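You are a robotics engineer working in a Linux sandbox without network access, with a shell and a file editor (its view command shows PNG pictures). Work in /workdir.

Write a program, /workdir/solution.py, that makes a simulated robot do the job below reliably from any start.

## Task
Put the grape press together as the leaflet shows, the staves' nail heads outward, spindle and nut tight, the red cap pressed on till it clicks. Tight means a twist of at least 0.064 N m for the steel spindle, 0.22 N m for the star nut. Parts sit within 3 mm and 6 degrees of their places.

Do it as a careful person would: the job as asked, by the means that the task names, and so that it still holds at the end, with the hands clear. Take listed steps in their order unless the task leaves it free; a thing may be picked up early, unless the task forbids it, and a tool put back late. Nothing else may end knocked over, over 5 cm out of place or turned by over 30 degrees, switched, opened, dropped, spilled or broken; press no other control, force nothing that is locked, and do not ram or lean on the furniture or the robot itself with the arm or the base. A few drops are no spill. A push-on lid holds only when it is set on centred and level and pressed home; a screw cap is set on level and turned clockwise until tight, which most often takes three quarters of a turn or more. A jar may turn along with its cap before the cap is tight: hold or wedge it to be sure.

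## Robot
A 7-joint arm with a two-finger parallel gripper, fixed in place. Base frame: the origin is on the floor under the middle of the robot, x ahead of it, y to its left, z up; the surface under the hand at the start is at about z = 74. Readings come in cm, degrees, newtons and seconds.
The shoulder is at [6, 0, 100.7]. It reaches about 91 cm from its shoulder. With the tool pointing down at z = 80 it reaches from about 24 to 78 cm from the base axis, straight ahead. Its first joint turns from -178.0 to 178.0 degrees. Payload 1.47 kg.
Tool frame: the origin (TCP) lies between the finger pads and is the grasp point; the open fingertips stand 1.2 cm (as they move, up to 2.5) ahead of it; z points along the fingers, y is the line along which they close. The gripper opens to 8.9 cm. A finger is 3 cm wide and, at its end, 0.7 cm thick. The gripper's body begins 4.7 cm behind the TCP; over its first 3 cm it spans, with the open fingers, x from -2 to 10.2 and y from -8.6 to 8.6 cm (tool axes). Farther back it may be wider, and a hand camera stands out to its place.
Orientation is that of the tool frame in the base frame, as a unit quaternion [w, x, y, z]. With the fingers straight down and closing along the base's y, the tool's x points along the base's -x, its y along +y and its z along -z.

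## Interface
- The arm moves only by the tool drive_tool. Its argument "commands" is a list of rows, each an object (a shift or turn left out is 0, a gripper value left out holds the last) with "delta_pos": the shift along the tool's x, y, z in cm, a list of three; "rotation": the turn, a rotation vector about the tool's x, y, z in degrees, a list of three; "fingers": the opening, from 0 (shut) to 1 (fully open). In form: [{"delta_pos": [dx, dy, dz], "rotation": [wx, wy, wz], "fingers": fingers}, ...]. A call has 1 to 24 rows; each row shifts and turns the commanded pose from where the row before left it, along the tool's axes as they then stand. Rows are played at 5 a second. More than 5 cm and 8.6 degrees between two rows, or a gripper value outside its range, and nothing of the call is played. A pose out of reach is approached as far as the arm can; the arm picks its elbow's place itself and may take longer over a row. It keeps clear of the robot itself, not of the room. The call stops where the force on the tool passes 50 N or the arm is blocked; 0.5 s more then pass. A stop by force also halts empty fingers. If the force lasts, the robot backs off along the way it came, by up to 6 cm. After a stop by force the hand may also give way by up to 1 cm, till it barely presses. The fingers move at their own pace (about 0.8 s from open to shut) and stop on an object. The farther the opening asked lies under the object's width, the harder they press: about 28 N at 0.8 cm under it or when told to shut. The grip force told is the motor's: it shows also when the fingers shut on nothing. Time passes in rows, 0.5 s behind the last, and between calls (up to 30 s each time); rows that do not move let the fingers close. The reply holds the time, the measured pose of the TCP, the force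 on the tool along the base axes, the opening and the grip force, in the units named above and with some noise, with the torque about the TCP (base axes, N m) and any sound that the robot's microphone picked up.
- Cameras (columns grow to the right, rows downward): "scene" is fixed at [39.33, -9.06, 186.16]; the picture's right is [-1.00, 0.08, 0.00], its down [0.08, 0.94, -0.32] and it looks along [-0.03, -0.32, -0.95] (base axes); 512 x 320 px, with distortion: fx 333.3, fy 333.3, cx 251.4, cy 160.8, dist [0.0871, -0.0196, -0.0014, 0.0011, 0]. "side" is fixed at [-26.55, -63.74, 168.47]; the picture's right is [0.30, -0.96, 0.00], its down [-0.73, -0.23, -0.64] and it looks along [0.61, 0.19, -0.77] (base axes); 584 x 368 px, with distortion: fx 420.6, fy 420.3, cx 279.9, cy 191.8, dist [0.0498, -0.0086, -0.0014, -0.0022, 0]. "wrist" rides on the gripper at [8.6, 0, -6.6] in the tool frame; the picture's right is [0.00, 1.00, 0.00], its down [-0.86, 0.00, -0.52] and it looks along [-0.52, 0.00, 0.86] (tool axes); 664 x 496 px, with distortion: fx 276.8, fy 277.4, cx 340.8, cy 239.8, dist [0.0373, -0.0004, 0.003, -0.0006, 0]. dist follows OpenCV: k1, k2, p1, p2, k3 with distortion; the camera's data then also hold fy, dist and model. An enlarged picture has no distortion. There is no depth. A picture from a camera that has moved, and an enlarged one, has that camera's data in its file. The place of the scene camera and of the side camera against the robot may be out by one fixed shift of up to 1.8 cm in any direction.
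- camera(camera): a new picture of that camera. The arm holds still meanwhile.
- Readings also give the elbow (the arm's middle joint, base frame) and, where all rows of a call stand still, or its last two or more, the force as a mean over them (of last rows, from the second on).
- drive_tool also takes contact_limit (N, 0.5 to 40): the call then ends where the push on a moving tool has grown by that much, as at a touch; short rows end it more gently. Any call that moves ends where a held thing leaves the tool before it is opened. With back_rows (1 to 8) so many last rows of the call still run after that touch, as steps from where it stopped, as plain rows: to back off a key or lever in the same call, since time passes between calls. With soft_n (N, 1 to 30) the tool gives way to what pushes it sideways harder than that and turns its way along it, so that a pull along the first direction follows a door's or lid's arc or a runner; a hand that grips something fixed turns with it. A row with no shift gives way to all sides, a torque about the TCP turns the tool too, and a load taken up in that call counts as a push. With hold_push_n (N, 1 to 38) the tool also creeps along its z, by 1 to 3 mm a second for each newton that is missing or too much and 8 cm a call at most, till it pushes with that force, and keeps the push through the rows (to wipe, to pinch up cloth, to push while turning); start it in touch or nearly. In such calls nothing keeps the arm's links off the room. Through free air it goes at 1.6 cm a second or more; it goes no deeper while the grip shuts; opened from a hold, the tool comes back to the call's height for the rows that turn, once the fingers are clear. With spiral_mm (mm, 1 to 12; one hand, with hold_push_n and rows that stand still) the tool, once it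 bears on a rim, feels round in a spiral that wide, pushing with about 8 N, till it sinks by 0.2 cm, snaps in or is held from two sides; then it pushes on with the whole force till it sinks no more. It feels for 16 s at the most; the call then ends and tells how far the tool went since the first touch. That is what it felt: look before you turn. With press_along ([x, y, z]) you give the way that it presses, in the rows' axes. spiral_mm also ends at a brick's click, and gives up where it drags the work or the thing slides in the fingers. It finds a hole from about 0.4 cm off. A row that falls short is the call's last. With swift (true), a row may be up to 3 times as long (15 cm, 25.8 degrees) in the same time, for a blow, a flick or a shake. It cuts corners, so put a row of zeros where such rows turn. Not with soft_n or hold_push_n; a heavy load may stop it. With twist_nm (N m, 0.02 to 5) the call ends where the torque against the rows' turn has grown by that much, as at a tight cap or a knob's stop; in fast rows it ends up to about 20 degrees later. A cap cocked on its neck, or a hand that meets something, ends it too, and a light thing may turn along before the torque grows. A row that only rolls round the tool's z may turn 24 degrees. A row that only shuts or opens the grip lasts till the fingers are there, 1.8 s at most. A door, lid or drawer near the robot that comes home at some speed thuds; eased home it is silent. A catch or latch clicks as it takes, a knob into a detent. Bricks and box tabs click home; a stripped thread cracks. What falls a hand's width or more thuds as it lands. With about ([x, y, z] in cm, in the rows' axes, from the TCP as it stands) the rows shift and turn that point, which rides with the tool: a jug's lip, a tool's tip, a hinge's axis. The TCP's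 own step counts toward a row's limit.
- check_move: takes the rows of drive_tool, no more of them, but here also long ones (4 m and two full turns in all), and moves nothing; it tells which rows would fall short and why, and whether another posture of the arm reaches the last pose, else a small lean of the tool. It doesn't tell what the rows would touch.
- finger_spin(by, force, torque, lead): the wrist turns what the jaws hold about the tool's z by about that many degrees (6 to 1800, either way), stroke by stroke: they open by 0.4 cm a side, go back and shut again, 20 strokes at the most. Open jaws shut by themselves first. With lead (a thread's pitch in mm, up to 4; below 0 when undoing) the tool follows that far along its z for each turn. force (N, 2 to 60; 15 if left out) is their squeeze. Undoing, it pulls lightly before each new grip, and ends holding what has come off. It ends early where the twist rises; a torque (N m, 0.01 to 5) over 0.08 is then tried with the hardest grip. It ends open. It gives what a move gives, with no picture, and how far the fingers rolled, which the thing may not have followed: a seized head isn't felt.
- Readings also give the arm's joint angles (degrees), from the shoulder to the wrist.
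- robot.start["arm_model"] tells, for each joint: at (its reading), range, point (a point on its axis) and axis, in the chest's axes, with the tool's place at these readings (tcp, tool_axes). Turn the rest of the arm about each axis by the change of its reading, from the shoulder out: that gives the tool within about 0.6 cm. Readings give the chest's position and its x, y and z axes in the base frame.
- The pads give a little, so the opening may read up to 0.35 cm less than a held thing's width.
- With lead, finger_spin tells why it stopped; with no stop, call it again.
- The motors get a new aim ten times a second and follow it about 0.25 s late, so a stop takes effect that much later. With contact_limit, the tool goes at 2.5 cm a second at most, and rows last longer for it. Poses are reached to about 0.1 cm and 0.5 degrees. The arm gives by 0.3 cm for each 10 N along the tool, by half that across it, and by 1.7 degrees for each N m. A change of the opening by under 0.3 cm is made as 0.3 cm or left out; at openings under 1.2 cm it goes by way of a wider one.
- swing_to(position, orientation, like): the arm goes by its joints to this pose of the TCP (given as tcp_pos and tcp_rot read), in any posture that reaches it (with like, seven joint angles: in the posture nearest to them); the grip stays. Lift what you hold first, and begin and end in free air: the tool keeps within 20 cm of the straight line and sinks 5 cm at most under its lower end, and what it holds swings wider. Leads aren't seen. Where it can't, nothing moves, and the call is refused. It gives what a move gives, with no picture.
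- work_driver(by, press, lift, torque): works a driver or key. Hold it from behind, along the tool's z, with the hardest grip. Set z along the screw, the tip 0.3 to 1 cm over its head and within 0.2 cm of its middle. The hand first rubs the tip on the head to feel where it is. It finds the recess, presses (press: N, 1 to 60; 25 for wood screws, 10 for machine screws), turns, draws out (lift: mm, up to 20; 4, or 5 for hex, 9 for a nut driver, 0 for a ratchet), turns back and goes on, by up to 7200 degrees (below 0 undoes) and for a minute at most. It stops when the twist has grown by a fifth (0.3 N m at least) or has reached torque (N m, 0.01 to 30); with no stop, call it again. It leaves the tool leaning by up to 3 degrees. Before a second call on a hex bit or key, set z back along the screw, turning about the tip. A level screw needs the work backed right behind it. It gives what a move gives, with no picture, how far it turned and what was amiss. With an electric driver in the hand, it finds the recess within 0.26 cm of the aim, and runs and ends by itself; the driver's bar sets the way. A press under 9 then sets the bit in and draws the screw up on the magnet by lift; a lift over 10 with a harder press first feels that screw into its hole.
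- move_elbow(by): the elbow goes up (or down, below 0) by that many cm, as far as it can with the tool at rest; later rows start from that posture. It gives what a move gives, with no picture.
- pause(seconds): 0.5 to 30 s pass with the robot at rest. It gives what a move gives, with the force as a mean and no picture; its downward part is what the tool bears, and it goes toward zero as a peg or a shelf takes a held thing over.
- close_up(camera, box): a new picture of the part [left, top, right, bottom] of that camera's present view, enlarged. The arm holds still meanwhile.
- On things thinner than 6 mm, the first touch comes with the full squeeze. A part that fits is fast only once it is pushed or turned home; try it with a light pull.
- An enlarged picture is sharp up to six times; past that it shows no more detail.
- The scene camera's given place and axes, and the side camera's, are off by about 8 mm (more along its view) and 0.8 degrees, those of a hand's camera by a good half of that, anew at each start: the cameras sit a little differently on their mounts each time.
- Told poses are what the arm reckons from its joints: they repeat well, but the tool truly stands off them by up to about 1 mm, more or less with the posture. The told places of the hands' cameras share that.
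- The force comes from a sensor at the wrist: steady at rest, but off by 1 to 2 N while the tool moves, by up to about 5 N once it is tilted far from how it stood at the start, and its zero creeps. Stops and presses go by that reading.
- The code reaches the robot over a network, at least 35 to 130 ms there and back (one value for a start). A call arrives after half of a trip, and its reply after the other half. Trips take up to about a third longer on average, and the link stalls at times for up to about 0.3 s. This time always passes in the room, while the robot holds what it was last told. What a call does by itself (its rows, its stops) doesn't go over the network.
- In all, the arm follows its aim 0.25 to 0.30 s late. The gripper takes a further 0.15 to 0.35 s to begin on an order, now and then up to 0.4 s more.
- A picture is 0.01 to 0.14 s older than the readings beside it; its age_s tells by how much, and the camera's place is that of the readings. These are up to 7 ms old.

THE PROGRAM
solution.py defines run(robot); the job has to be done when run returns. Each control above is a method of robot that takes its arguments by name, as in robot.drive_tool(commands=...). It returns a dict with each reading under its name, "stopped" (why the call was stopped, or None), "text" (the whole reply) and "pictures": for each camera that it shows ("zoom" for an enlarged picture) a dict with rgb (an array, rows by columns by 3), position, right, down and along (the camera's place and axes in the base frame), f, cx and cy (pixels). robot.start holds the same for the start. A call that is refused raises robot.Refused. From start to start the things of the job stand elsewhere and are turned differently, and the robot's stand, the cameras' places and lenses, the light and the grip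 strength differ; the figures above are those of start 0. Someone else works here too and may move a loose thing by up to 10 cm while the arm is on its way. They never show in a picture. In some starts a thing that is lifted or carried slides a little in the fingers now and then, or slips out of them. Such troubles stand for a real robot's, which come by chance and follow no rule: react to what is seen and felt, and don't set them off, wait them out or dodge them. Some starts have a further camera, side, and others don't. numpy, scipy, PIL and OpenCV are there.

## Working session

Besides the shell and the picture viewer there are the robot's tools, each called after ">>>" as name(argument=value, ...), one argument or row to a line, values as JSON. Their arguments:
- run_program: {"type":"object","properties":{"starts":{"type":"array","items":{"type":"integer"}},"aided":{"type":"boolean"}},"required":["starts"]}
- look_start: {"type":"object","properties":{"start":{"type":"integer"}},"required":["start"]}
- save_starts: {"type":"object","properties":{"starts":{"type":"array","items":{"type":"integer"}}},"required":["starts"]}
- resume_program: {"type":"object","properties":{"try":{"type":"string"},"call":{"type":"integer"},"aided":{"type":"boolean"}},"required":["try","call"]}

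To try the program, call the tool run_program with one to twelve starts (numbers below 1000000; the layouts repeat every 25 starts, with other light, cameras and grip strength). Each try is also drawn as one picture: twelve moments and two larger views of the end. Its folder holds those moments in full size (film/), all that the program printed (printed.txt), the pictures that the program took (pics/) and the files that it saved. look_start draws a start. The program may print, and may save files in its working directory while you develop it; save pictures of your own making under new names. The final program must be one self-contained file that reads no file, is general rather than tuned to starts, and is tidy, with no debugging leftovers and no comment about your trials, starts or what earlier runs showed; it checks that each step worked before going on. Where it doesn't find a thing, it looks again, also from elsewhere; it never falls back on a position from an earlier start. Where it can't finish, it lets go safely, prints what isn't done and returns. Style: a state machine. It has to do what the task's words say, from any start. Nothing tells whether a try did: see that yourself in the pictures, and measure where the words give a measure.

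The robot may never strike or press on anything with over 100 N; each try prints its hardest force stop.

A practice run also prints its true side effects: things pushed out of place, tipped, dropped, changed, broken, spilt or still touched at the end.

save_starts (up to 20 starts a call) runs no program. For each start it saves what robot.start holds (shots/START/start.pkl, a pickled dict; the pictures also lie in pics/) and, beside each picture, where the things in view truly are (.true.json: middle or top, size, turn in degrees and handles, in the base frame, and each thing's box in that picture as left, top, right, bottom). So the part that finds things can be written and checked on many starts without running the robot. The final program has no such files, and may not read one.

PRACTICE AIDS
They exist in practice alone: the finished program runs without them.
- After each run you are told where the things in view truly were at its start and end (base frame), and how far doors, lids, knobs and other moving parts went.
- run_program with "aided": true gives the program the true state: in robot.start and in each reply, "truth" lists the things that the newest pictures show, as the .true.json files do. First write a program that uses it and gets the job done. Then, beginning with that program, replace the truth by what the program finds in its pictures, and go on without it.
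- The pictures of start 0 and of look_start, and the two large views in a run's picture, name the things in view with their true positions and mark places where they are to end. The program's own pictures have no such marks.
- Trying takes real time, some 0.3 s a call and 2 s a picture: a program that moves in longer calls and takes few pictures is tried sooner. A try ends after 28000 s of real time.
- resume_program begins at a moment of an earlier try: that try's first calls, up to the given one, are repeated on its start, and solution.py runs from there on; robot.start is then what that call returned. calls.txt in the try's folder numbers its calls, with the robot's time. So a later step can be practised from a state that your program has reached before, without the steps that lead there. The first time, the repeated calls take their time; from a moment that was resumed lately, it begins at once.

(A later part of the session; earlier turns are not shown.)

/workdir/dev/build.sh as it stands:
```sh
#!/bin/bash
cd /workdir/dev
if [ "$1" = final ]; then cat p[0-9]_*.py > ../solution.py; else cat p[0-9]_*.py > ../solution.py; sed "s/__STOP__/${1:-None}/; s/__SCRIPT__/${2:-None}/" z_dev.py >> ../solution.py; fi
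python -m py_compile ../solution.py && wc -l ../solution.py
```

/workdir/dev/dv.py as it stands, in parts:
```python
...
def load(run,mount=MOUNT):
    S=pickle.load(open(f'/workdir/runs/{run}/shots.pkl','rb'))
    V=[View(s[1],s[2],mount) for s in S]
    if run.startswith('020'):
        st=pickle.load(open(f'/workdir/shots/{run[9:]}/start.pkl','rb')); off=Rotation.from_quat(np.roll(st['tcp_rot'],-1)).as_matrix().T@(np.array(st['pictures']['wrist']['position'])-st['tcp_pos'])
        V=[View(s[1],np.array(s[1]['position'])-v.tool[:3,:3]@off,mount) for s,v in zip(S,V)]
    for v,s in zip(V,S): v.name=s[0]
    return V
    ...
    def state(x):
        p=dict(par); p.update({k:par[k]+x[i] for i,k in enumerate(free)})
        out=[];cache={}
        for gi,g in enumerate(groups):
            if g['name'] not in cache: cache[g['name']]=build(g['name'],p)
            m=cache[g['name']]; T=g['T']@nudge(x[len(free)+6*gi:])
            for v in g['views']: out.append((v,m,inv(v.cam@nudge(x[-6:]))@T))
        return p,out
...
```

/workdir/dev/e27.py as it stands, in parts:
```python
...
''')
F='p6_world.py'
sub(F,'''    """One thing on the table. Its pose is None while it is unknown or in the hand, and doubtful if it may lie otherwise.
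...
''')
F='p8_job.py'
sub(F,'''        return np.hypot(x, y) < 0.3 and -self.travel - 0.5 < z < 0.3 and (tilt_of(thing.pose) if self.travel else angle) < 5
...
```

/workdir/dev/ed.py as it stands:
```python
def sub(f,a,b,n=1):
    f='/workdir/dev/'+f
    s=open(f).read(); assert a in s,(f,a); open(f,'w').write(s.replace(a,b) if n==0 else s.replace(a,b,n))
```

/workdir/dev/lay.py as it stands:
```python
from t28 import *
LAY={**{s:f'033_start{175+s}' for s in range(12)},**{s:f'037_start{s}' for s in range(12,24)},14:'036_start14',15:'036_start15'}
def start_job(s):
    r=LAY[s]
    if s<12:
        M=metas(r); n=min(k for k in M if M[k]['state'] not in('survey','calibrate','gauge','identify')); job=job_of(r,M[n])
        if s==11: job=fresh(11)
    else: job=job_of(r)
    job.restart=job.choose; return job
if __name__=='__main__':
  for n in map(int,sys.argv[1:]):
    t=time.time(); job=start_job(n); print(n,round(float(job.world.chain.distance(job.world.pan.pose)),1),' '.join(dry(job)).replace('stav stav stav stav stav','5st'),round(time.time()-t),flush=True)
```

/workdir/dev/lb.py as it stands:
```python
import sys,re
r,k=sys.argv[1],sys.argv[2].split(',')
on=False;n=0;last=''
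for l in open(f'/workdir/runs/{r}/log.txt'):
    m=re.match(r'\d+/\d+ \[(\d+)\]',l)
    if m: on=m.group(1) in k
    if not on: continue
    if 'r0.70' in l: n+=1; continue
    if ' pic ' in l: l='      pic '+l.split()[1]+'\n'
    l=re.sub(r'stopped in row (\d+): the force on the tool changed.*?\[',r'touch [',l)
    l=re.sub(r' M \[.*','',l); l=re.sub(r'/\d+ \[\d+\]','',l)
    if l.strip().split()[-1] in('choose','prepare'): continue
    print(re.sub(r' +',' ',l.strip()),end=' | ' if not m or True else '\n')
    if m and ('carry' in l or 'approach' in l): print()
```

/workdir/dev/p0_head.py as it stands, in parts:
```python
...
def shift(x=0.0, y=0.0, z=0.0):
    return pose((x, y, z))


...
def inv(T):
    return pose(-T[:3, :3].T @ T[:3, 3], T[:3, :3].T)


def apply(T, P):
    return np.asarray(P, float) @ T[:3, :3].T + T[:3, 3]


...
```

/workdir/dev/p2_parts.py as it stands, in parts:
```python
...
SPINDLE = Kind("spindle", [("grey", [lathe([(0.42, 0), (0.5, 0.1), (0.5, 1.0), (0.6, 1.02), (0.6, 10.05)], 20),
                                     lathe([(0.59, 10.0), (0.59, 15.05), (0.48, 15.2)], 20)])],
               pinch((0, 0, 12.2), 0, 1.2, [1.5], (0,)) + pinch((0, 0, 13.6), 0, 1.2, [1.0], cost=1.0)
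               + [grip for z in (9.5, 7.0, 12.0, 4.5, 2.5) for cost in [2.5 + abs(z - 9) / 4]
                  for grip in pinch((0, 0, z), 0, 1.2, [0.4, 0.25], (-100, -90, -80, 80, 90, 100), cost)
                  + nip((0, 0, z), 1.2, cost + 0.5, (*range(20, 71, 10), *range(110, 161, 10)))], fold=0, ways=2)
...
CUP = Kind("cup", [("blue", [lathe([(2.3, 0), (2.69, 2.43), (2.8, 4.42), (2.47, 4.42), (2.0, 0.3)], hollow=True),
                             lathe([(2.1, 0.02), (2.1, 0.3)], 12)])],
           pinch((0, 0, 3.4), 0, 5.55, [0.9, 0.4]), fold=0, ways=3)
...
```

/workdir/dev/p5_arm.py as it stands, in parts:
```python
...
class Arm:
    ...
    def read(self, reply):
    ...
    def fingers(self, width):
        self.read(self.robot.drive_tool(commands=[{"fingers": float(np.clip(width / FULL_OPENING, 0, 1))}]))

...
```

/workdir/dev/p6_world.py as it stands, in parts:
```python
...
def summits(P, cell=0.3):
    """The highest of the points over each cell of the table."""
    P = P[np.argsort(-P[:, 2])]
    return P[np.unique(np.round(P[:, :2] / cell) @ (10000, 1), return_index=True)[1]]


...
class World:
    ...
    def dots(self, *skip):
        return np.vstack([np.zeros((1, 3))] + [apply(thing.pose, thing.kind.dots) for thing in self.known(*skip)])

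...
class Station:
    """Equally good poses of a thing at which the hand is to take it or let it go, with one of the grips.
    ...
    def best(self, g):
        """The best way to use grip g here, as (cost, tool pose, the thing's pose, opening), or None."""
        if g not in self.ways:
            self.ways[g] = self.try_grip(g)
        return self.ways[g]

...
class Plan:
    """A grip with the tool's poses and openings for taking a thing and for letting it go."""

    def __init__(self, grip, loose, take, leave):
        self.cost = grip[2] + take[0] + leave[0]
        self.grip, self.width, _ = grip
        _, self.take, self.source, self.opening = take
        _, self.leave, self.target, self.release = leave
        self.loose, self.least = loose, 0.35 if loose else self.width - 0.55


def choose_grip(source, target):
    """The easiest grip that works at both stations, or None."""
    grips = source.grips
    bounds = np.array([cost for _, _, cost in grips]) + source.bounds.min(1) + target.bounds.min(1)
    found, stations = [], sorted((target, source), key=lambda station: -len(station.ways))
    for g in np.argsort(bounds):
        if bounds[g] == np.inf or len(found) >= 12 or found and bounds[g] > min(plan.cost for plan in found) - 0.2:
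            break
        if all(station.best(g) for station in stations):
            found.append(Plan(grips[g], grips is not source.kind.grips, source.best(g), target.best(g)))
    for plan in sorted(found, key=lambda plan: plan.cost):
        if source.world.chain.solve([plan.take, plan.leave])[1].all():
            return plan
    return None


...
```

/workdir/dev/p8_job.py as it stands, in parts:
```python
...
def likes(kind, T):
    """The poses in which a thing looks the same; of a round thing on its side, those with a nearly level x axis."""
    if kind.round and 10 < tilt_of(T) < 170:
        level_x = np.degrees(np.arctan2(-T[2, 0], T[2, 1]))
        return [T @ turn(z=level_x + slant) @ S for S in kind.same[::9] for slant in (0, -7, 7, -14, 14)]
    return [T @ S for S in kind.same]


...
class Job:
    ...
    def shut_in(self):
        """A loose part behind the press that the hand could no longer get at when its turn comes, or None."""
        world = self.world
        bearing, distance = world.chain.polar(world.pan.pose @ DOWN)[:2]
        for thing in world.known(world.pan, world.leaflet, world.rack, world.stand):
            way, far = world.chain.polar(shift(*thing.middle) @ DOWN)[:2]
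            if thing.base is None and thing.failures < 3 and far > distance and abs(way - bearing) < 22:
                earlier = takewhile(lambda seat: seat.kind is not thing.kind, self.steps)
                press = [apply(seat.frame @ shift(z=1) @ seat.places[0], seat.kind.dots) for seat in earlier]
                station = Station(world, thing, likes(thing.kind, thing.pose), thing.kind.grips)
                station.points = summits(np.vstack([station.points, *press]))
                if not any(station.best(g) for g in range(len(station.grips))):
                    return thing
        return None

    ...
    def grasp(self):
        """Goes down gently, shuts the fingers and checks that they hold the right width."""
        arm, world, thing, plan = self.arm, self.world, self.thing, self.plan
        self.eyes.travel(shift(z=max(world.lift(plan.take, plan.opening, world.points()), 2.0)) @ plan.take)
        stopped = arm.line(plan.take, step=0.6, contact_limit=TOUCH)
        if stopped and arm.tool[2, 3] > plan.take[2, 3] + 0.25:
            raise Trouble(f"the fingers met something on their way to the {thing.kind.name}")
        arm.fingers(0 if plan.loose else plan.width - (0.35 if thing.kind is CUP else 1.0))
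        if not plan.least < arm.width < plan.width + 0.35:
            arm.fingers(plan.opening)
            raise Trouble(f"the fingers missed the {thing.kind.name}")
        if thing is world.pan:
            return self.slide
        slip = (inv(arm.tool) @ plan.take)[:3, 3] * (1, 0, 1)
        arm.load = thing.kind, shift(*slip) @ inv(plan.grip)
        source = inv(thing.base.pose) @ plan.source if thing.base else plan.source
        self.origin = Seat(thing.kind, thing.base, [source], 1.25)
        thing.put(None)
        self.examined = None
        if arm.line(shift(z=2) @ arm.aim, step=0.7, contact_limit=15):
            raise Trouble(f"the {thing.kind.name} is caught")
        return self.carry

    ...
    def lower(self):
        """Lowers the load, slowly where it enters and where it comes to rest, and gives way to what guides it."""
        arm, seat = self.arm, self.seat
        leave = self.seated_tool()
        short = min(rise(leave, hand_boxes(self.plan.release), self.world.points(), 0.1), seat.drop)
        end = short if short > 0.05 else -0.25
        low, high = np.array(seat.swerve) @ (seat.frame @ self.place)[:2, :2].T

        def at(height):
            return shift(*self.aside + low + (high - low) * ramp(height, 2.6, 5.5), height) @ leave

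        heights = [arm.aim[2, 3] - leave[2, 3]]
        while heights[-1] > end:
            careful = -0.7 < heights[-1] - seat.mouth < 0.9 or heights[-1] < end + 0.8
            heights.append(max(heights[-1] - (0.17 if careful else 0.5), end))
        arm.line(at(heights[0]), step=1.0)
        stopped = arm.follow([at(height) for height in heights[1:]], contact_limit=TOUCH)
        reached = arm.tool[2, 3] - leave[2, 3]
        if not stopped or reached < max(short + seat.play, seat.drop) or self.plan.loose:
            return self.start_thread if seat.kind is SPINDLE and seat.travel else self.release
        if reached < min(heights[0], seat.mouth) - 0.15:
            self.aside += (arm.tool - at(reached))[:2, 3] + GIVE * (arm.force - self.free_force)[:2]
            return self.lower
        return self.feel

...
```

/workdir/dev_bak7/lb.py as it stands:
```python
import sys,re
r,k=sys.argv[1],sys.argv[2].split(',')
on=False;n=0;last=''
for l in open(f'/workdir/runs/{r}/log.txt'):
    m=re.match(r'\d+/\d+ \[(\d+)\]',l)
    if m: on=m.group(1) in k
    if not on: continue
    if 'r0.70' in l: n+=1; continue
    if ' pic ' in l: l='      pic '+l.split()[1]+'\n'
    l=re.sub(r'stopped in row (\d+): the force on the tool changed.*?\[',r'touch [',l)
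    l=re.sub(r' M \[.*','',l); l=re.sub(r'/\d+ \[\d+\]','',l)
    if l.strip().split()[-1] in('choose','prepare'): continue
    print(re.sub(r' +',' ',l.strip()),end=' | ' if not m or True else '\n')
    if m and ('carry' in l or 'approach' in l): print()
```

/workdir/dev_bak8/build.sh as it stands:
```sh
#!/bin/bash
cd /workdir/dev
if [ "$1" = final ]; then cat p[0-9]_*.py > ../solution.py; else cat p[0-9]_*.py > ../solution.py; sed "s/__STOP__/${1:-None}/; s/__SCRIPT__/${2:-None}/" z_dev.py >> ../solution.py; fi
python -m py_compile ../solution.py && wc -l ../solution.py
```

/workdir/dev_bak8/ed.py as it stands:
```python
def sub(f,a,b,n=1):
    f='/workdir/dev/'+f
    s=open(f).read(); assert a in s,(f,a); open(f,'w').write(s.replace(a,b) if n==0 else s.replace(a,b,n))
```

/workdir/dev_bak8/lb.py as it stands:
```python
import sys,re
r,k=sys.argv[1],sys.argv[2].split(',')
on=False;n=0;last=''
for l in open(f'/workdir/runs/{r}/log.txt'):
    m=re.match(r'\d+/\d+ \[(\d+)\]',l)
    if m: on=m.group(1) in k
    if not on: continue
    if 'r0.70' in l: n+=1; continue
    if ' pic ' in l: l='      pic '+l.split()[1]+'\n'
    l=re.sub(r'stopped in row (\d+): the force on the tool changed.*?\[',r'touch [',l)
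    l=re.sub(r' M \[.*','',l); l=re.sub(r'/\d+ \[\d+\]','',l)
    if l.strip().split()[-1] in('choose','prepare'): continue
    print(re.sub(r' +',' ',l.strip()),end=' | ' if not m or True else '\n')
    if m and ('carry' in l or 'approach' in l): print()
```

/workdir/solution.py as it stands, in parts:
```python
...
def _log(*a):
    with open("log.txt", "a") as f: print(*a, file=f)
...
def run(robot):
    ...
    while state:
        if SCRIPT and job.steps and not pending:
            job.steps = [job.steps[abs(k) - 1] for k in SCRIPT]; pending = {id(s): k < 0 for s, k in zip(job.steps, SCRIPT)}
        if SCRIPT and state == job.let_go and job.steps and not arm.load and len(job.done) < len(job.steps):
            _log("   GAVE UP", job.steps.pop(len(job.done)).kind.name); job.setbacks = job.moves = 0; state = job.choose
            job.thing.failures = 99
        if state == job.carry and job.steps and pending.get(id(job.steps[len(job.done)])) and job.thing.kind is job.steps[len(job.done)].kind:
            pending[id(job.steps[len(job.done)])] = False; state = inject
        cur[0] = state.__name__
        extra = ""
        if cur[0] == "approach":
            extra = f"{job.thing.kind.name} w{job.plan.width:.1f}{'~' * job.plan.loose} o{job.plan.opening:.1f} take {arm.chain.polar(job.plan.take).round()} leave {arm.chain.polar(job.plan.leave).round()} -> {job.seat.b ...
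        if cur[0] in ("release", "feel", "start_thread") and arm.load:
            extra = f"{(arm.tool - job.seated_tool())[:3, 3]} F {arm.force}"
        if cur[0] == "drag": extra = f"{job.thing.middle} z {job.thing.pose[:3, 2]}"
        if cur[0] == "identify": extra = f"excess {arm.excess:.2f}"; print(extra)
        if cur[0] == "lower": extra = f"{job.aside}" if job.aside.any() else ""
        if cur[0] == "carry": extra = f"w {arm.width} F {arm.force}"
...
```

View /workdir/tmp/m.png

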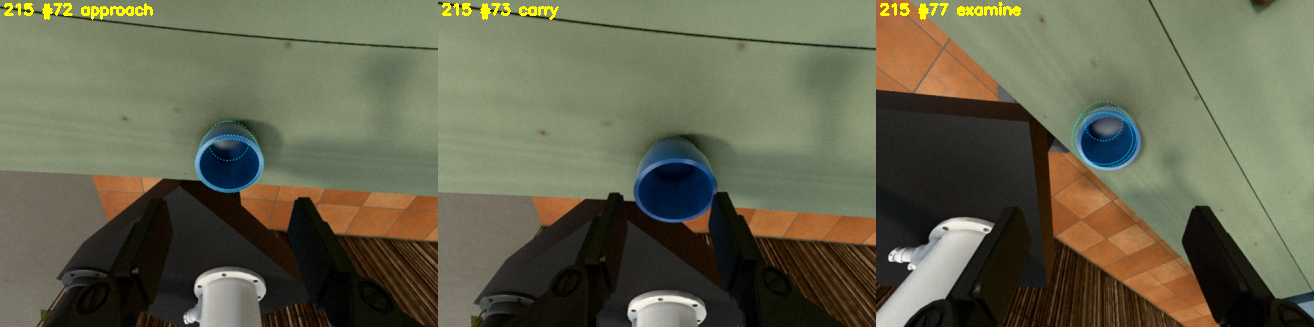

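```bash
cd /workdir/runs; for d in 03[0-38]_start*; do awk '/approach cup/{f=1} f&&/ carry w /{print $5; f=0}' $d/log.txt 2>/dev/null; done | sort | uniq -c | tr '\n' ';'; echo; cd ../dev; python lb.py 038_start200 0,19 | cut -c1-700 | head -12
```

```text
      1 5.15;      1 5.38;      1 5.4;      1 5.41;      2 5.42;      1 5.44;      1 5.45;      3 5.47;      1 5.49;      2 5.51;      2 5.52;      1 5.53;      4 5.55;      4 5.56;      3 5.57;      6 5.59;      9 5.6;      3 5.61;      1 5.62;
0 survey | pic 1 | pic 2 | pic 3 | 14 calibrate | pic 4 | pic 5 | pic 6 | 36 gauge | stop touch [ 54.63 -40.04 83.46] F [0.2, 0.0, 0.5] | 52 identify excess 0.02 | pic 7 | pic 8 | 63 arrange | 63 examine | pic 9 | pic 10 | pic 11 | out spout 1.15 [ 82.8 -34.2 75.4] [ 0.39 0. -0.92] 0.97 [ 83.2 -34.7 75.9] [-0.05 0.03 -1. ] | 110 arrange | 110 drag [ 82.78 -34.2 75.38] z [ 0.27 -0.27 0.92] | TROUBLE there is no way to get at the spout | 110 recover | 135 arrange | 135 find | pic 12 | pic 13 | out spout | pic 14 | pic 15 | pic 16 | pic 17 | pic 18 | 161 arrange | 161 next_step | 161 approach spindle w1.2 o2.8 take [-79. 65. 88. 0. -0. -9.] leave [-40. 63. 94. 0. -0. -96.] -> pan | 
pic 19 | fit stand+ r0.25 s0.80 [-0.05 -0.05 0. ] [ 0. -0. 0.] | fit spindle r0.25 s0.96 [0. 0.03 0. ] [ 0.3 -0. 0. ] | colour 0.57 | 183 grasp | 190 carry w 1.12 F [-0.1 0.2 -1.3] | 
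pic 20 | fit spindle r0.25 s0.60 [-0.05 0.01 0.02] [-0.1 -0.2 0. ] | fit pan+ r0.25 s0.77 [-0.01 0.04 -0. ] [-0. 0. -0.] | 197 lower | 200 start_thread [-0.01 -0.03 -0.08] F [-0.4 0.6 2.1] | stop touch [ 54.67 -40.12 94.06] F [0.1, 1.5, -1.5] | 210 release [ 0.01 0.03 -0.16] F [1.7 1.7 0.7] | 212 fasten | 212 screw_spindle | stop stopped in row 7: the torque grew by the amount asked; the commanded pose is now the measured one [ 54.61 -40.08 92.97] F [2.0, -1.0, 0.1] | stop the twist at the wrist rose to the torque asked for [ 54.6 -40.06 92.97] F [-0.1, 0.2, 0.1] | 313 check | pic 21 | fit pan+ r0.25 s0.77 [ 0.01 -0.02 -0.01] [-0. 0. -0.] | fit spindle r0.50 s0.94 [ 0.05 -0.03 0.06] [0.2 0.3
pic 106 | fit spout r0.25 s0.82 [0.01 0.01 0. ] [ 0.2 -0.4 -0.2] | 1272 grasp | 1280 carry w 2.59 F [ 0.3 -0.3 -0.1] | 
pic 107 | fit spout r0.25 s0.93 [0.02 0.02 0.01] [-0.3 -0.9 0.2] | 1288 lower | stop touch [ 26.33 -39.87 77.22] F [-0.3, 0.2, 1.7] | 1292 release [ 0. -0.04 0.02] F [-0.3 0.2 1.7] | 1293 check | 1295 next_step | 1295 examine | pic 108 | pic 109 | pic 110 | out spout 1.23 [ 26.1 -40.1 75.4] [ 0.39 -0. -0.92] 1.12 [ 25.7 -40.3 76.4] [ 0.39 0.01 -0.92] | 1310 next_step | 1310 approach spout w2.5 o4.1 take [-65. 45. 77. -2. 23. 85.] leave [-51. 63. 83. -0. 0. 83.] -> pan | 
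pic 111 | fit spout r0.25 s0.78 [-0.06 0.02 0. ] [-0.2 -0.4 0.2] | 1329 grasp | 1336 carry w 2.59 F [ 0.2 -0.1 -0.2] | 
pic 112 | fit spout r0.25 s0.62 [0.03 0.01 0.01] [ 0. 0.3 -0.3] | fit pan+ r0.25 s0.79 [-0.02 0.05 -0.01] [ 0. 0. -0.] | 1340 lower | 1350 release [ 0.08 0.03 -0.03] F [-0.9 0.9 3.8] | 1351 check | pic 113 | fit pan+ r0.25 s0.80 [-0.01 -0. -0.02] [0. 0. 0.] | fit spout r0.50 s0.77 [0.02 0. 0.08] [-0.5 -0.4 0.2] | 
```

```bash
cd /workdir/dev; python lb.py 038_start200 8 | cut -c1-420; echo; python lb.py 038_start202 8 | cut -c1-420; echo; python lb.py 038_start214 3 | cut -c1-420
```

```text
542 next_step | 542 approach stave w0.8 o2.4 take [-24. 68. 85. 0. 0. 110.] leave [-44. 61. 91. -0. 0. 17.] -> pan | 
pic 43 | fit rack+ r0.25 s0.93 [-0.07 -0.06 -0.04] [ 0. 0. -0.1] | fit stave r0.25 s0.76 [ 0.01 -0.03 -0. ] [-0. -0.1 -0. ] | 548 grasp | 555 carry w 0.79 F [ 0.6 0.1 -0.1] | 
pic 44 | fit stave r0.25 s0.81 [-0.05 0.03 0. ] [-0.3 -0.5 0.1] | fit pan+ r0.25 s0.75 [ 0.04 -0.02 -0.01] [0. 0. 0.1] | 560 lower | stop touch [ 49.71 -42.78 92.34] F [-0.1, -0.1, 0.3] | 567 lower [ 0.06 -0. ] | stop touch [ 49.72 -42.79 92.38] F [-0.3, 1.0, 0.8] | 569 feel [ 0.08 -0.01 1.32] F [-0.3 1. 0.8] | 570 carry w 0.79 F [ 0.3 0.6 -0.1] | 
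pic 45 | fit stave r0.25 s0.79 [-0.02 0.01 0.01] [-0.1 -0.2 0.1] | fit pan+ r0.25 s0.75 [-0. -0. -0.] [ 0. 0. -0.1] | 572 lower | stop touch [ 49.66 -42.72 92.34] F [0.5, 0.0, -0.2] | 579 lower [0.01 0.05] | stop touch [ 49.65 -42.72 92.3 ] F [0.8, -0.4, 0.1] | 581 feel [0. 0.05 1.23] F [ 0.8 -0.4 0.1] | 582 carry w 0.79 F [ 1. -0.2 -0.1] | 
pic 46 | fit stave r0.25 s0.81 [-0.01 -0.01 0.01] [ 0.1 0. -0. ] | fit pan+ r0.25 s0.75 [-0.01 -0.01 -0.01] [0. 0. 0.] | 584 lower [ 0.07 -0.12] | stop touch [ 49.73 -42.84 92.47] F [0.6, -0.2, -0.1] | 591 lower [ 0.07 -0.08] | stop touch [ 49.77 -42.83 92.42] F [-0.3, 1.4, 0.7] | 593 feel [ 0.11 -0.06 1.34] F [-0.3 1.4 0.7] | 594 carry w 0.79 F [ 0.9 -0.2 -0.1] | 
pic 47 | fit stave r0.25 s0.77 [-0.01 0. 0.01] [-0. -0.1 0. ] | fit pan+ r0.25 s0.74 [ 0. 0.02 -0.01] [ 0. 0. -0.] | 596 lower [-0.07 0.12] | 603 release [-0.08 0.17 0.87] F [ 0.3 -0.2 0. ] | 604 check | pic 48 | fit pan+ r0.25 s0.73 [ 0.02 -0.02 -0.01] [-0. 0. -0.] | fit stave r0.50 s0.94 [ 0.02 0.01 -0.03] [-0.1 0.2 0.4] | colour 0.46 | 

546 next_step | 546 approach stave w0.8 o2.4 take [ 25. 63. 85. 0. 0. 105.] leave [ 2. 60. 91. -0. 0. 25.] -> pan | 
pic 38 | fit rack+ r0.25 s0.89 [-0.1 -0. -0.02] [ 0. 0. -0.1] | fit stave r0.25 s0.72 [0. 0.01 0. ] [ 0. -0.1 0.3] | 552 grasp | 560 carry w 0.8 F [ 0.2 -0.2 -0.2] | 
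pic 39 | fit stave r0.25 s0.86 [-0.07 0.01 0. ] [-0.1 -0.5 -0.1] | fit pan+ r0.25 s0.70 [0.03 0.06 0. ] [ 0. -0. -0.1] | 564 lower | stop touch [66.12 2.2 92.24] F [-0.6, -0.5, 0.5] | 571 lower [-0.06 0.1 ] | stop touch [66.16 2.16 92.28] F [-0.4, -0.4, 0.3] | 573 feel [-0.01 0.06 1.28] F [-0.4 -0.4 0.3] | 574 carry w 0.8 F [ 0.1 -0.4 -0.2] | 
pic 40 | fit stave r0.25 s0.84 [-0.01 0.01 0.01] [-0.1 -0. -0.1] | fit pan+ r0.25 s0.69 [-0. -0.03 0. ] [ 0. -0. -0.] | 577 lower | stop touch [66.22 2.19 92.4 ] F [-0.6, -0.3, 0.3] | 583 lower [0.06 0.09] | stop touch [66.24 2.12 92.46] F [-0.1, -0.5, 0.2] | 586 feel [0.09 0.02 1.45] F [-0.1 -0.5 0.2] | 587 carry w 0.8 F [-0.1 -0.3 -0.1] | 
pic 41 | fit stave r0.25 s0.81 [0. 0. 0.01] [ 0. 0.1 -0.1] | fit pan+ r0.25 s0.70 [-0.02 0.02 0. ] [ 0. -0. -0.] | 589 lower [ 0.13 -0.06] | stop touch [66.28 2.05 92.49] F [-0.3, -0.2, 0.1] | 595 feel [ 0.1 -0.07 1.47] F [-0.3 -0.2 0.1] | 596 carry w 0.8 F [ 0.1 -0.5 -0.1] | 
pic 42 | fit stave r0.25 s0.84 [0. 0. 0.] [ 0. 0. -0.1] | fit pan+ r0.25 s0.72 [0.01 0.01 0. ] [ 0. -0. 0.] | 599 lower [-0.13 0.06] | 605 release [-0.12 0.01 0.86] F [ 0.3 -0.1 0.2] | 606 check | pic 43 | fit pan+ r0.25 s0.69 [-0.02 -0.01 -0. ] [-0. -0. -0.] | fit stave r0.50 s0.80 [ 0. 0.02 -0.02] [-0.1 0. 0. ] | colour 0.43 | 

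421 next_step | 421 approach stave w0.8 o2.4 take [ 78. 51. 85. 5. 9. -60.] leave [50. 66. 91. 5. -8. 58.] -> pan | 
pic 27 | fit rack+ r0.25 s0.86 [-0.04 -0.03 -0.07] [-0. -0. -0.] | fit stave r0.25 s0.87 [ 0. 0.03 -0. ] [-0.2 0.1 0.2] | 434 grasp | 441 carry w 0.79 F [ 0. -0.2 -0.4] | 
pic 28 | fit stave r0.25 s0.91 [-0.04 0.02 0.01] [-0.1 -0.7 0.1] | fit pan+ r0.25 s0.80 [ 0.06 0.03 -0. ] [-0. -0. -0.1] | 450 lower | stop touch [48.28 50.91 92.34] F [-0.8, -0.3, 0.3] | 457 lower [-0.04 0.1 ] | stop touch [48.29 50.94 92.31] F [-1.9, -0.3, 1.1] | 459 feel [-0.02 0.13 1.3 ] F [-1.9 -0.3 1.1] | 460 carry w 0.79 F [-0.3 -0.2 0. ] | 
pic 29 | fit stave r0.25 s0.91 [0.02 0.02 0.01] [-0.1 0.3 0.1] | fit pan+ r0.25 s0.79 [0.02 0.01 0.01] [-0. -0. -0.] | 462 lower | stop touch [48.25 50.93 92.27] F [-0.7, -0.2, 0.1] | 469 lower [-0.09 0.12] | stop touch [48.3 50.92 92.37] F [-2.2, -0.1, 0.8] | 471 feel [-0.03 0.11 1.35] F [-2.2 -0.1 0.8] | 472 carry w 0.79 F [-0.2 -0.2 0. ] | 
pic 30 | fit stave r0.25 s0.93 [-0.01 0.01 0. ] [-0.2 -0. -0. ] | fit pan+ r0.25 s0.79 [-0.02 -0.01 0.01] [-0. -0. -0.] | 474 lower [-0.14 0.02] | 481 release [-0.13 0.06 0.88] F [-0.2 -0.3 0.1] | 482 check | pic 31 | fit pan+ r0.25 s0.76 [-0.02 0.02 0. ] [-0. -0. 0.1] | fit stave r0.50 s0.94 [ 0. -0.02 0.08] [0.1 0.1 0. ] | colour 0.41 | 
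```

```bash
cd /workdir/dev; python - <<'E'
from ed import sub
sub('p8_job.py','''                earlier = takewhile(lambda seat: seat.kind is not thing.kind, self.steps)
                press = [apply(seat.frame @ shift(z=1) @ seat.places[0], seat.kind.dots) for seat in earlier]
                station = Station(world, thing, likes(thing.kind, thing.pose), thing.kind.grips)
                station.points = summits(np.vstack([station.points, *press]))
''','''                earlier = list(takewhile(lambda seat: seat.kind is not thing.kind, self.steps))
                built_in = [part for part in world.parts if any(part.kind is seat.kind for seat in earlier)]
                press = [apply(seat.frame @ shift(z=1) @ seat.places[0], seat.kind.dots) for seat in earlier]
                station = Station(world, thing, likes(thing.kind, thing.pose), thing.kind.grips)
                station.points = summits(np.vstack([world.dots(thing, *built_in), *press]))
''')
sub('p6_world.py','''    """A grip with the tool's poses and openings for taking a thing and for letting it go."""

    def __init__(self, grip, loose, take, leave):''','''    """A grip with the tool's poses and openings for taking a thing and for letting it go.

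    The fingers are told to shut to `asked`; if they come nearer to that than `least`, they hold nothing.
    """

    def __init__(self, kind, grip, loose, take, leave):''')
sub('p6_world.py','''        self.loose, self.least = loose, 0.35 if loose else self.width - 0.55
''','''        squeeze, give = (0.5, 0.33) if kind is CUP else (1.0, 0.55)
        self.loose, self.asked, self.least = (True, 0, 0.35) if loose else (False, self.width - squeeze, self.width - give)
''')
sub('p6_world.py','''            found.append(Plan(grips[g], grips is not source.kind.grips, source.best(g), target.best(g)))''',
'''            found.append(Plan(source.kind, grips[g], grips is not source.kind.grips, source.best(g), target.best(g)))''')
sub('p8_job.py','''        arm.fingers(0 if plan.loose else plan.width - (0.35 if thing.kind is CUP else 1.0))''','''        arm.fingers(plan.asked)''')
sub('p8_job.py','''        end = short if short > 0.05 else -0.25
''','''        end = short if short > 0.05 else -0.25 - seat.travel / 2
''')
sub('p8_job.py','''heights[-1] - seat.mouth < 0.9 or heights[-1] < end + 0.8''','''heights[-1] - seat.mouth < 0.9 or heights[-1] < short + 0.7''')
sub('p8_job.py','''        reached = arm.tool[2, 3] - leave[2, 3]
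        if not stopped or''','''        reached = arm.tool[2, 3] - leave[2, 3]
        if stopped and seat.kind is SPINDLE and seat.base and 0.19 < reached - seat.mouth < 3:
            # a slide along its own length hardly shows in a picture, but it does in an early touch
            arm.load = SPINDLE, inv(arm.tool) @ shift(z=seat.mouth - reached) @ arm.tool @ arm.load[1]
            reached = seat.mouth
        if not stopped or''')
s=open('p6_world.py').read()
s=s.replace('''        self.loose, self.asked, self.least = (True, 0, 0.35) if loose else (False, self.width - squeeze, self.width - give)
''','''        self.asked, self.least = (0, 0.35) if loose else (self.width - squeeze, self.width - give)
        self.loose = loose
''').replace("The fingers are told to shut to `asked`; if they come nearer to that than `least`, they hold nothing.","The fingers are told to shut to the opening `asked`; under the opening `least` they hold nothing.")
open('p6_world.py','w').write(s)
E
awk 'length>120{print FILENAME": "FNR}' p[0-9]_*.py; python lay.py 0 14 20 & python lay.py 2 15 16; wait; python lb.py 038_start222 0 | tail -4 | cut -c1-1200
```

```text
2 62.8 spou>22~(w3.0 26,9|-27,-3) spin grid(w2.2 36,-6|36,5)[7s] stav stav(w0.8 4,9|4,-9) stav(w0.8 -3,-9|7,7) stav(w0.8 4,9|8,-6) 5st stav hoop boar boar>0(w1.4 19,-7|20,-2) boar plat nut cap cup spou(w2.5 -17,-15|0,0) 22
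0 63.1 spin grid(w2.2 36,-1|36,-3) stav stav(w0.8 5,9|5,-9) stav(w0.8 -4,-9|6,8) 5st stav(w0.8 3,9|-6,8) stav(w0.8 15,37|3,40) hoop boar boar>20(w4.0 30,0|8,6) boar>20 boar(w4.0 20,1|0,0) plat nut cap cup spou>22(w2.5 35,-13|2,-37) spou(w2.5 -2,23|0,0) 23
14 64.8 hoop>0 SLIDE 4.0 spou>22~(w7.2 36,1|14,33) spin grid(w2.2 35,-9|36,-1)[6s] 5st 5st hoop boar boar(w4.0 28,-12|30,-1) plat nut cap cup spou(w2.5 -23,3|0,0) 20
15 57.3 spou>22~(w3.0 28,-14|31,-1) spin grid(w2.2 35,6|36,-1)[8s] 5st 5st hoop boar boar plat nut cap cup spou(w2.5 -19,12|0,0) 21
16 60.1 spin grid(w2.2 36,-6|36,-2)[8s] 5st 5st hoop boar boar(w4.0 7,-8|10,-1) plat nut cap cup spou>22(w2.5 7,3|7,-1) spou(w2.5 -23,3|0,0) 21
20 61.2 spin grid(w2.2 36,4|36,-5)[8s] 5st 5st hoop boar boar>0(w1.4 16,-11|20,2) boar plat nut cap cup(w5.5 10,2|6,-8) spou>22(w2.5 12,-12|17,0) spou(w2.5 -23,1|0,0) 22
pic 48 | fit spindle r0.25 s0.80 [ 0.1 -0. 0. ] [ 0. -0.1 -0. ] | fit stand+ r0.25 s0.72 [-0.04 0.02 -0. ] [-0. 0. -0.] | 325 lower [-0.12 0.07] | stop touch [ 47.85 -26.98 91.2 ] F [0.0, 0.0, 0.7] | 328 feel [-0.02 0.03 2.94] F [0. 0. 0.7] | 329 carry w 1.11 F [-0.3 0.2 -0.3] | 
pic 49 | fit spindle r0.25 s0.77 [ 0.02 -0. 0. ] [0.1 0.1 0. ] | fit stand+ r0.25 s0.73 [-0.06 0.05 -0. ] [-0. 0. -0.] | 331 lower [ 0.12 -0.07] | stop touch [ 47.97 -27.09 88.5 ] F [-0.2, 0.5, 1.4] | 336 release [ 0.16 -0.14 0.24] F [-0.2 0.5 1.4] | 338 check | 339 arrange | 339 next_step | 339 examine | pic 50 | pic 51 | pic 52 | colour 0.00 | out spindle 1.40 [ 47.9 -27. 82.5] [-0. 0. -1.] 1.07 [ 47.9 -27. 82.4] [0. 0. 1.] | 352 arrange | 352 next_step | 352 approach spindle w1.2 o2.8 take [-33. 50. 88. 0. 0. -4.] leave [ -3. 62. 94. -0. -0. -82.] -> pan | 
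pic 53 | fit spindle r0.25 s0.88 [ 0. -0. 0.] [-0.1 0. -0. ] | colour 0.56 | 372 grasp | 378 carry w 1.11 F [-0.3 0.4 -0.5] | 
pic 54 | fit spindle r0.25 s0.84 [ 0.03 0.02 -0. ] [-0.2 -0.5 -0. ] | fit pan+ r0.25 s0.75 [-0.01 -0. -0.02] [ 0. -0. 0.] | 386 lower | stop touch [67.68 -3.27 94.14] F [-0.4, 0.4, 1.0] | 390 start_thread [ 0.01 0.05 -0. ] F [-0.4 0.4 1. ] | stop touch [67.67 -3.33 94.07] F [-2.6, 0.1, -1.1] | 400 release [ 0.01 0. -0.07] F [-6.7 -0.4 0.4] | 401 fasten | 401 screw_spindle | stop stopped in row 7: the torque grew by the amount asked; the commanded pose is now the measured one [67.72 -3.29 93.13] F [-0.9, 0.0, 1.3] | stop the twist at the wrist rose to the torque asked for [67.76 -3.31 93.12] F [-0.4, -0.2, 1.1] | 501 check | pic 55 | fit pan+ r0.25 s0.77 [ 0.04 0.03 -0.01] [ 0. -0. 0.] | fit spindle r0.50 s0.90 [ 0.06 -0.02 0.05] [ 0.1 0.4 -0. ] | colour 0.37 | 
```

```bash
cd /workdir/dev; python - <<'E'
from ed import sub
sub('p8_job.py','0.19 < reached - seat.mouth < 3:','0.2 < reached - seat.mouth < 3:')
sub('p8_job.py','''[source], 1.25)''','''[source], 3.75 if thing.base is world.stand else 1.25)''')
E
./build.sh None "[1,19]"; python - <<'E'
s=open('/workdir/solution.py').read()
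s=s.replace('''        cur[0] = state.__name__
''','''        if cur[0] == "grasp" and arm.load and arm.load[0] is SPINDLE:
            slid = rng.uniform(0.3, 1.7); _log("      SLID", round(slid, 2)); arm.load = SPINDLE, shift(z=-slid) @ arm.load[1]
        cur[0] = state.__name__
''')
open('/workdir/solution.py','w').write(s)
E
grep -c SLID ../solution.py
```

```text
2500 ../solution.py
1
```

>>> run_program(
  starts=[204,206,209,213],
)

```text
start 204: the program ran to its end; ended at 372 s after 184 calls; force stops 0; side effects: none; picture: runs/039_start204/film.png
truly, at the start (base frame, cm): press pan middle [57.5, 6.4, 78.3], turned -94.0 degrees; oak stave middle [47.0, 41.0, 79.2], turned -80.0 degrees; oak stave middle [51.9, 41.9, 79.2], turned -80.0 degrees; oak stave middle [56.8, 42.8, 79.2], turned -80.0 degrees; oak stave middle [61.7, 43.7, 79.2], turned -80.0 degrees; oak stave middle [66.7, 44.6, 79.2], turned -80.0 degrees; oak stave middle [47.9, 36.1, 79.2], turned -80.0 degrees; oak stave middle [52.8, 37.0, 79.2], turned -80.0 degrees; oak stave middle [57.7, 37.9, 79.2], turned -80.0 degrees; oak stave middle [62.6, 38.8, 79.2], turned -80.0 degrees; oak stave middle [67.6, 39.7, 79.2], turned -80.0 degrees; drain grid middle [67.6, -23.6, 75.7], turned -87.0 degrees; iron hoop middle [38.2, 17.5, 74.7], turned -86.0 degrees; pressing board middle [54.7, -19.2, 78.0], turned -157.0 degrees; pressing board middle [56.0, -32.8, 78.0], turned -123.0 degrees; thrust plate middle [39.7, -1.6, 74.5], turned -75.0 degrees
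truly, at the end (base frame, cm): press pan middle [57.5, 6.4, 78.3], turned -94.0 degrees; oak stave middle [47.0, 41.0, 79.2], turned -80.0 degrees; oak stave middle [51.9, 41.9, 79.2], turned -80.0 degrees; oak stave middle [56.8, 42.8, 79.2], turned -80.0 degrees; oak stave middle [61.7, 43.7, 79.2], turned -80.0 degrees; oak stave middle [66.7, 44.6, 79.2], turned -80.0 degrees; oak stave middle [47.9, 36.1, 79.2], turned -80.0 degrees; oak stave middle [52.8, 37.0, 79.2], turned -80.0 degrees; oak stave middle [57.7, 37.9, 79.2], turned -80.0 degrees; oak stave middle [62.6, 38.8, 79.2], turned -80.0 degrees; oak stave middle [67.6, 39.7, 79.2], turned -80.0 degrees; drain grid middle [67.6, -23.6, 75.7], turned -87.0 degrees; iron hoop middle [38.2, 17.5, 74.7], turned -86.0 degrees; pressing board middle [54.7, -19.2, 78.0], turned -157.0 degrees; pressing board middle [56.0, -32.8, 78.0], turned -123.0 degrees; thrust plate middle [39.7, -1.6, 74.5], turned -75.0 degrees
excess 0.18
The press is put together.
done 2 t 372.4 real 333

start 206: the program ran to its end; ended at 262 s after 138 calls; force stops 0; side effects: none; picture: runs/039_start206/film.png
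truly, at the start (base frame, cm): press pan middle [62.1, 0.8, 78.3], turned -87.0 degrees; oak stave middle [44.6, 30.2, 79.2], turned -90.0 degrees; oak stave middle [49.6, 30.2, 79.2], turned -90.0 degrees; oak stave middle [54.6, 30.2, 79.2], turned -90.0 degrees; oak stave middle [59.6, 30.3, 79.2], turned -90.0 degrees; oak stave middle [64.6, 30.3, 79.2], turned -90.0 degrees; oak stave middle [44.7, 25.2, 79.2], turned -90.0 degrees; oak stave middle [49.7, 25.2, 79.2], turned -90.0 degrees; oak stave middle [54.7, 25.2, 79.2], turned -90.0 degrees; oak stave middle [59.7, 25.3, 79.2], turned -90.0 degrees; oak stave middle [64.7, 25.3, 79.2], turned -90.0 degrees; drain grid middle [62.5, -23.9, 75.7], turned 112.0 degrees; iron hoop middle [40.2, 8.0, 74.7], turned -80.0 degrees; pressing board middle [43.8, -26.1, 78.0], turned -177.0 degrees; pressing board middle [59.5, -39.4, 78.0], turned 84.0 degrees; thrust plate middle [44.5, -16.1, 74.5], turned -79.0 degrees
truly, at the end (base frame, cm): press pan middle [62.1, 0.8, 78.3], turned -87.0 degrees; oak stave middle [44.6, 30.2, 79.2], turned -90.0 degrees; oak stave middle [49.6, 30.2, 79.2], turned -90.0 degrees; oak stave middle [54.6, 30.2, 79.2], turned -90.0 degrees; oak stave middle [59.6, 30.3, 79.2], turned -90.0 degrees; oak stave middle [64.6, 30.3, 79.2], turned -90.0 degrees; oak stave middle [44.7, 25.2, 79.2], turned -90.0 degrees; oak stave middle [49.7, 25.2, 79.2], turned -90.0 degrees; oak stave middle [54.7, 25.2, 79.2], turned -90.0 degrees; oak stave middle [59.7, 25.3, 79.2], turned -90.0 degrees; oak stave middle [64.7, 25.3, 79.2], turned -90.0 degrees; drain grid middle [62.5, -23.9, 75.7], turned 112.0 degrees; iron hoop middle [40.2, 8.0, 74.7], turned -80.0 degrees; pressing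 board middle [43.8, -26.1, 78.0], turned -177.0 degrees; pressing board middle [59.5, -39.4, 78.0], turned 84.0 degrees; thrust plate middle [44.5, -16.1, 74.5], turned -79.0 degrees
excess 0.17
The press is put together.
done 2 t 261.7 real 244

start 209: the program ran to its end; ended at 251 s after 137 calls; force stops 0; side effects: none; picture: runs/039_start209/film.png
truly, at the start (base frame, cm): press pan middle [39.5, 47.7, 78.3], turned -44.0 degrees; oak stave middle [8.6, 60.7, 79.2], turned -47.0 degrees; oak stave middle [12.3, 64.1, 79.2], turned -47.0 degrees; oak stave middle [15.9, 67.5, 79.2], turned -47.0 degrees; oak stave middle [19.6, 71.0, 79.2], turned -47.0 degrees; oak stave middle [23.2, 74.4, 79.2], turned -47.0 degrees; oak stave middle [12.0, 57.1, 79.2], turned -47.0 degrees; oak stave middle [15.7, 60.5, 79.2], turned -47.0 degrees; oak stave middle [19.3, 63.9, 79.2], turned -47.0 degrees; oak stave middle [23.0, 67.3, 79.2], turned -47.0 degrees; oak stave middle [26.6, 70.7, 79.2], turned -47.0 degrees; drain grid middle [65.0, 31.1, 75.7], turned -50.0 degrees; iron hoop middle [21.3, 39.0, 74.7], turned -41.0 degrees; pressing board middle [55.7, 25.5, 78.0], turned -41.0 degrees; pressing board middle [75.1, 20.1, 78.0], turned -1.0 degrees; thrust plate middle [35.1, 20.0, 74.5], turned 166.0 degrees
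truly, at the end (base frame, cm): press pan middle [39.5, 47.7, 78.3], turned -44.0 degrees; oak stave middle [8.6, 60.7, 79.2], turned -47.0 degrees; oak stave middle [12.3, 64.1, 79.2], turned -47.0 degrees; oak stave middle [15.9, 67.5, 79.2], turned -47.0 degrees; oak stave middle [19.6, 71.0, 79.2], turned -47.0 degrees; oak stave middle [23.2, 74.4, 79.2], turned -47.0 degrees; oak stave middle [12.0, 57.1, 79.2], turned -47.0 degrees; oak stave middle [15.7, 60.5, 79.2], turned -47.0 degrees; oak stave middle [19.3, 63.9, 79.2], turned -47.0 degrees; oak stave middle [23.0, 67.3, 79.2], turned -47.0 degrees; oak stave middle [26.6, 70.7, 79.2], turned -47.0 degrees; drain grid middle [65.0, 31.1, 75.7], turned -50.0 degrees; iron hoop middle [21.3, 39.0, 74.7], turned -41.0 degrees; pressing board middle [55.7, 25.5, 78.0], turned -41.0 degrees; pressing board middle [75.1, 20.1, 78.0], turned -1.0 degrees; thrust plate middle [35.1, 20.0, 74.5], turned 166.0 degrees
excess -0.01
The press is put together.
done 2 t 251.2 real 237

start 213: the program ran to its end; ended at 270 s after 139 calls; force stops 0; side effects: none; picture: runs/039_start213/film.png
truly, at the start (base frame, cm): press pan middle [59.6, -12.7, 78.3], turned -102.0 degrees; oak stave middle [42.7, 17.6, 79.2], turned -89.0 degrees; oak stave middle [47.7, 17.7, 79.2], turned -89.0 degrees; oak stave middle [52.7, 17.8, 79.2], turned -89.0 degrees; oak stave middle [57.7, 17.9, 79.2], turned -89.0 degrees; oak stave middle [62.7, 17.9, 79.2], turned -89.0 degrees; oak stave middle [42.8, 12.6, 79.2], turned -89.0 degrees; oak stave middle [47.8, 12.7, 79.2], turned -89.0 degrees; oak stave middle [52.8, 12.8, 79.2], turned -89.0 degrees; oak stave middle [57.8, 12.9, 79.2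], turned -89.0 degrees; oak stave middle [62.8, 12.9, 79.2], turned -89.0 degrees; drain grid middle [69.5, -38.1, 75.7], turned 169.0 degrees; iron hoop middle [37.7, -2.1, 74.7], turned -89.0 degrees; pressing board middle [51.0, -36.5, 78.0], turned -88.0 degrees; pressing board middle [67.1, -56.0, 78.0], turned -28.0 degrees; thrust plate middle [39.5, -22.3, 74.5], turned 10.0 degrees
truly, at the end (base frame, cm): press pan middle [59.6, -12.7, 78.3], turned -102.0 degrees; oak stave middle [42.7, 17.6, 79.2], turned -89.0 degrees; oak stave middle [47.7, 17.7, 79.2], turned -89.0 degrees; oak stave middle [52.7, 17.8, 79.2], turned -89.0 degrees; oak stave middle [57.7, 17.9, 79.2], turned -89.0 degrees; oak stave middle [62.7, 17.9, 79.2], turned -89.0 degrees; oak stave middle [42.8, 12.6, 79.2], turned -89.0 degrees; oak stave middle [47.8, 12.7, 79.2], turned -89.0 degrees; oak stave middle [52.8, 12.8, 79.2], turned -89.0 degrees; oak stave middle [57.8, 12.9, 79.2], turned -89.0 degrees; oak stave middle [62.8, 12.9, 79.2], turned -89.0 degrees; drain grid middle [69.5, -38.1, 75.7], turned 169.0 degrees; iron hoop middle [37.7, -2.1, 74.7], turned -89.0 degrees; pressing board middle [51.0, -36.5, 78.0], turned -88.0 degrees; pressing board middle [67.1, -56.0, 78.0], turned -28.0 degrees; thrust plate middle [39.5, -22.3, 74.5], turned 10.0 degrees
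excess -0.09
The press is put together.
done 2 t 270.2 real 245
```

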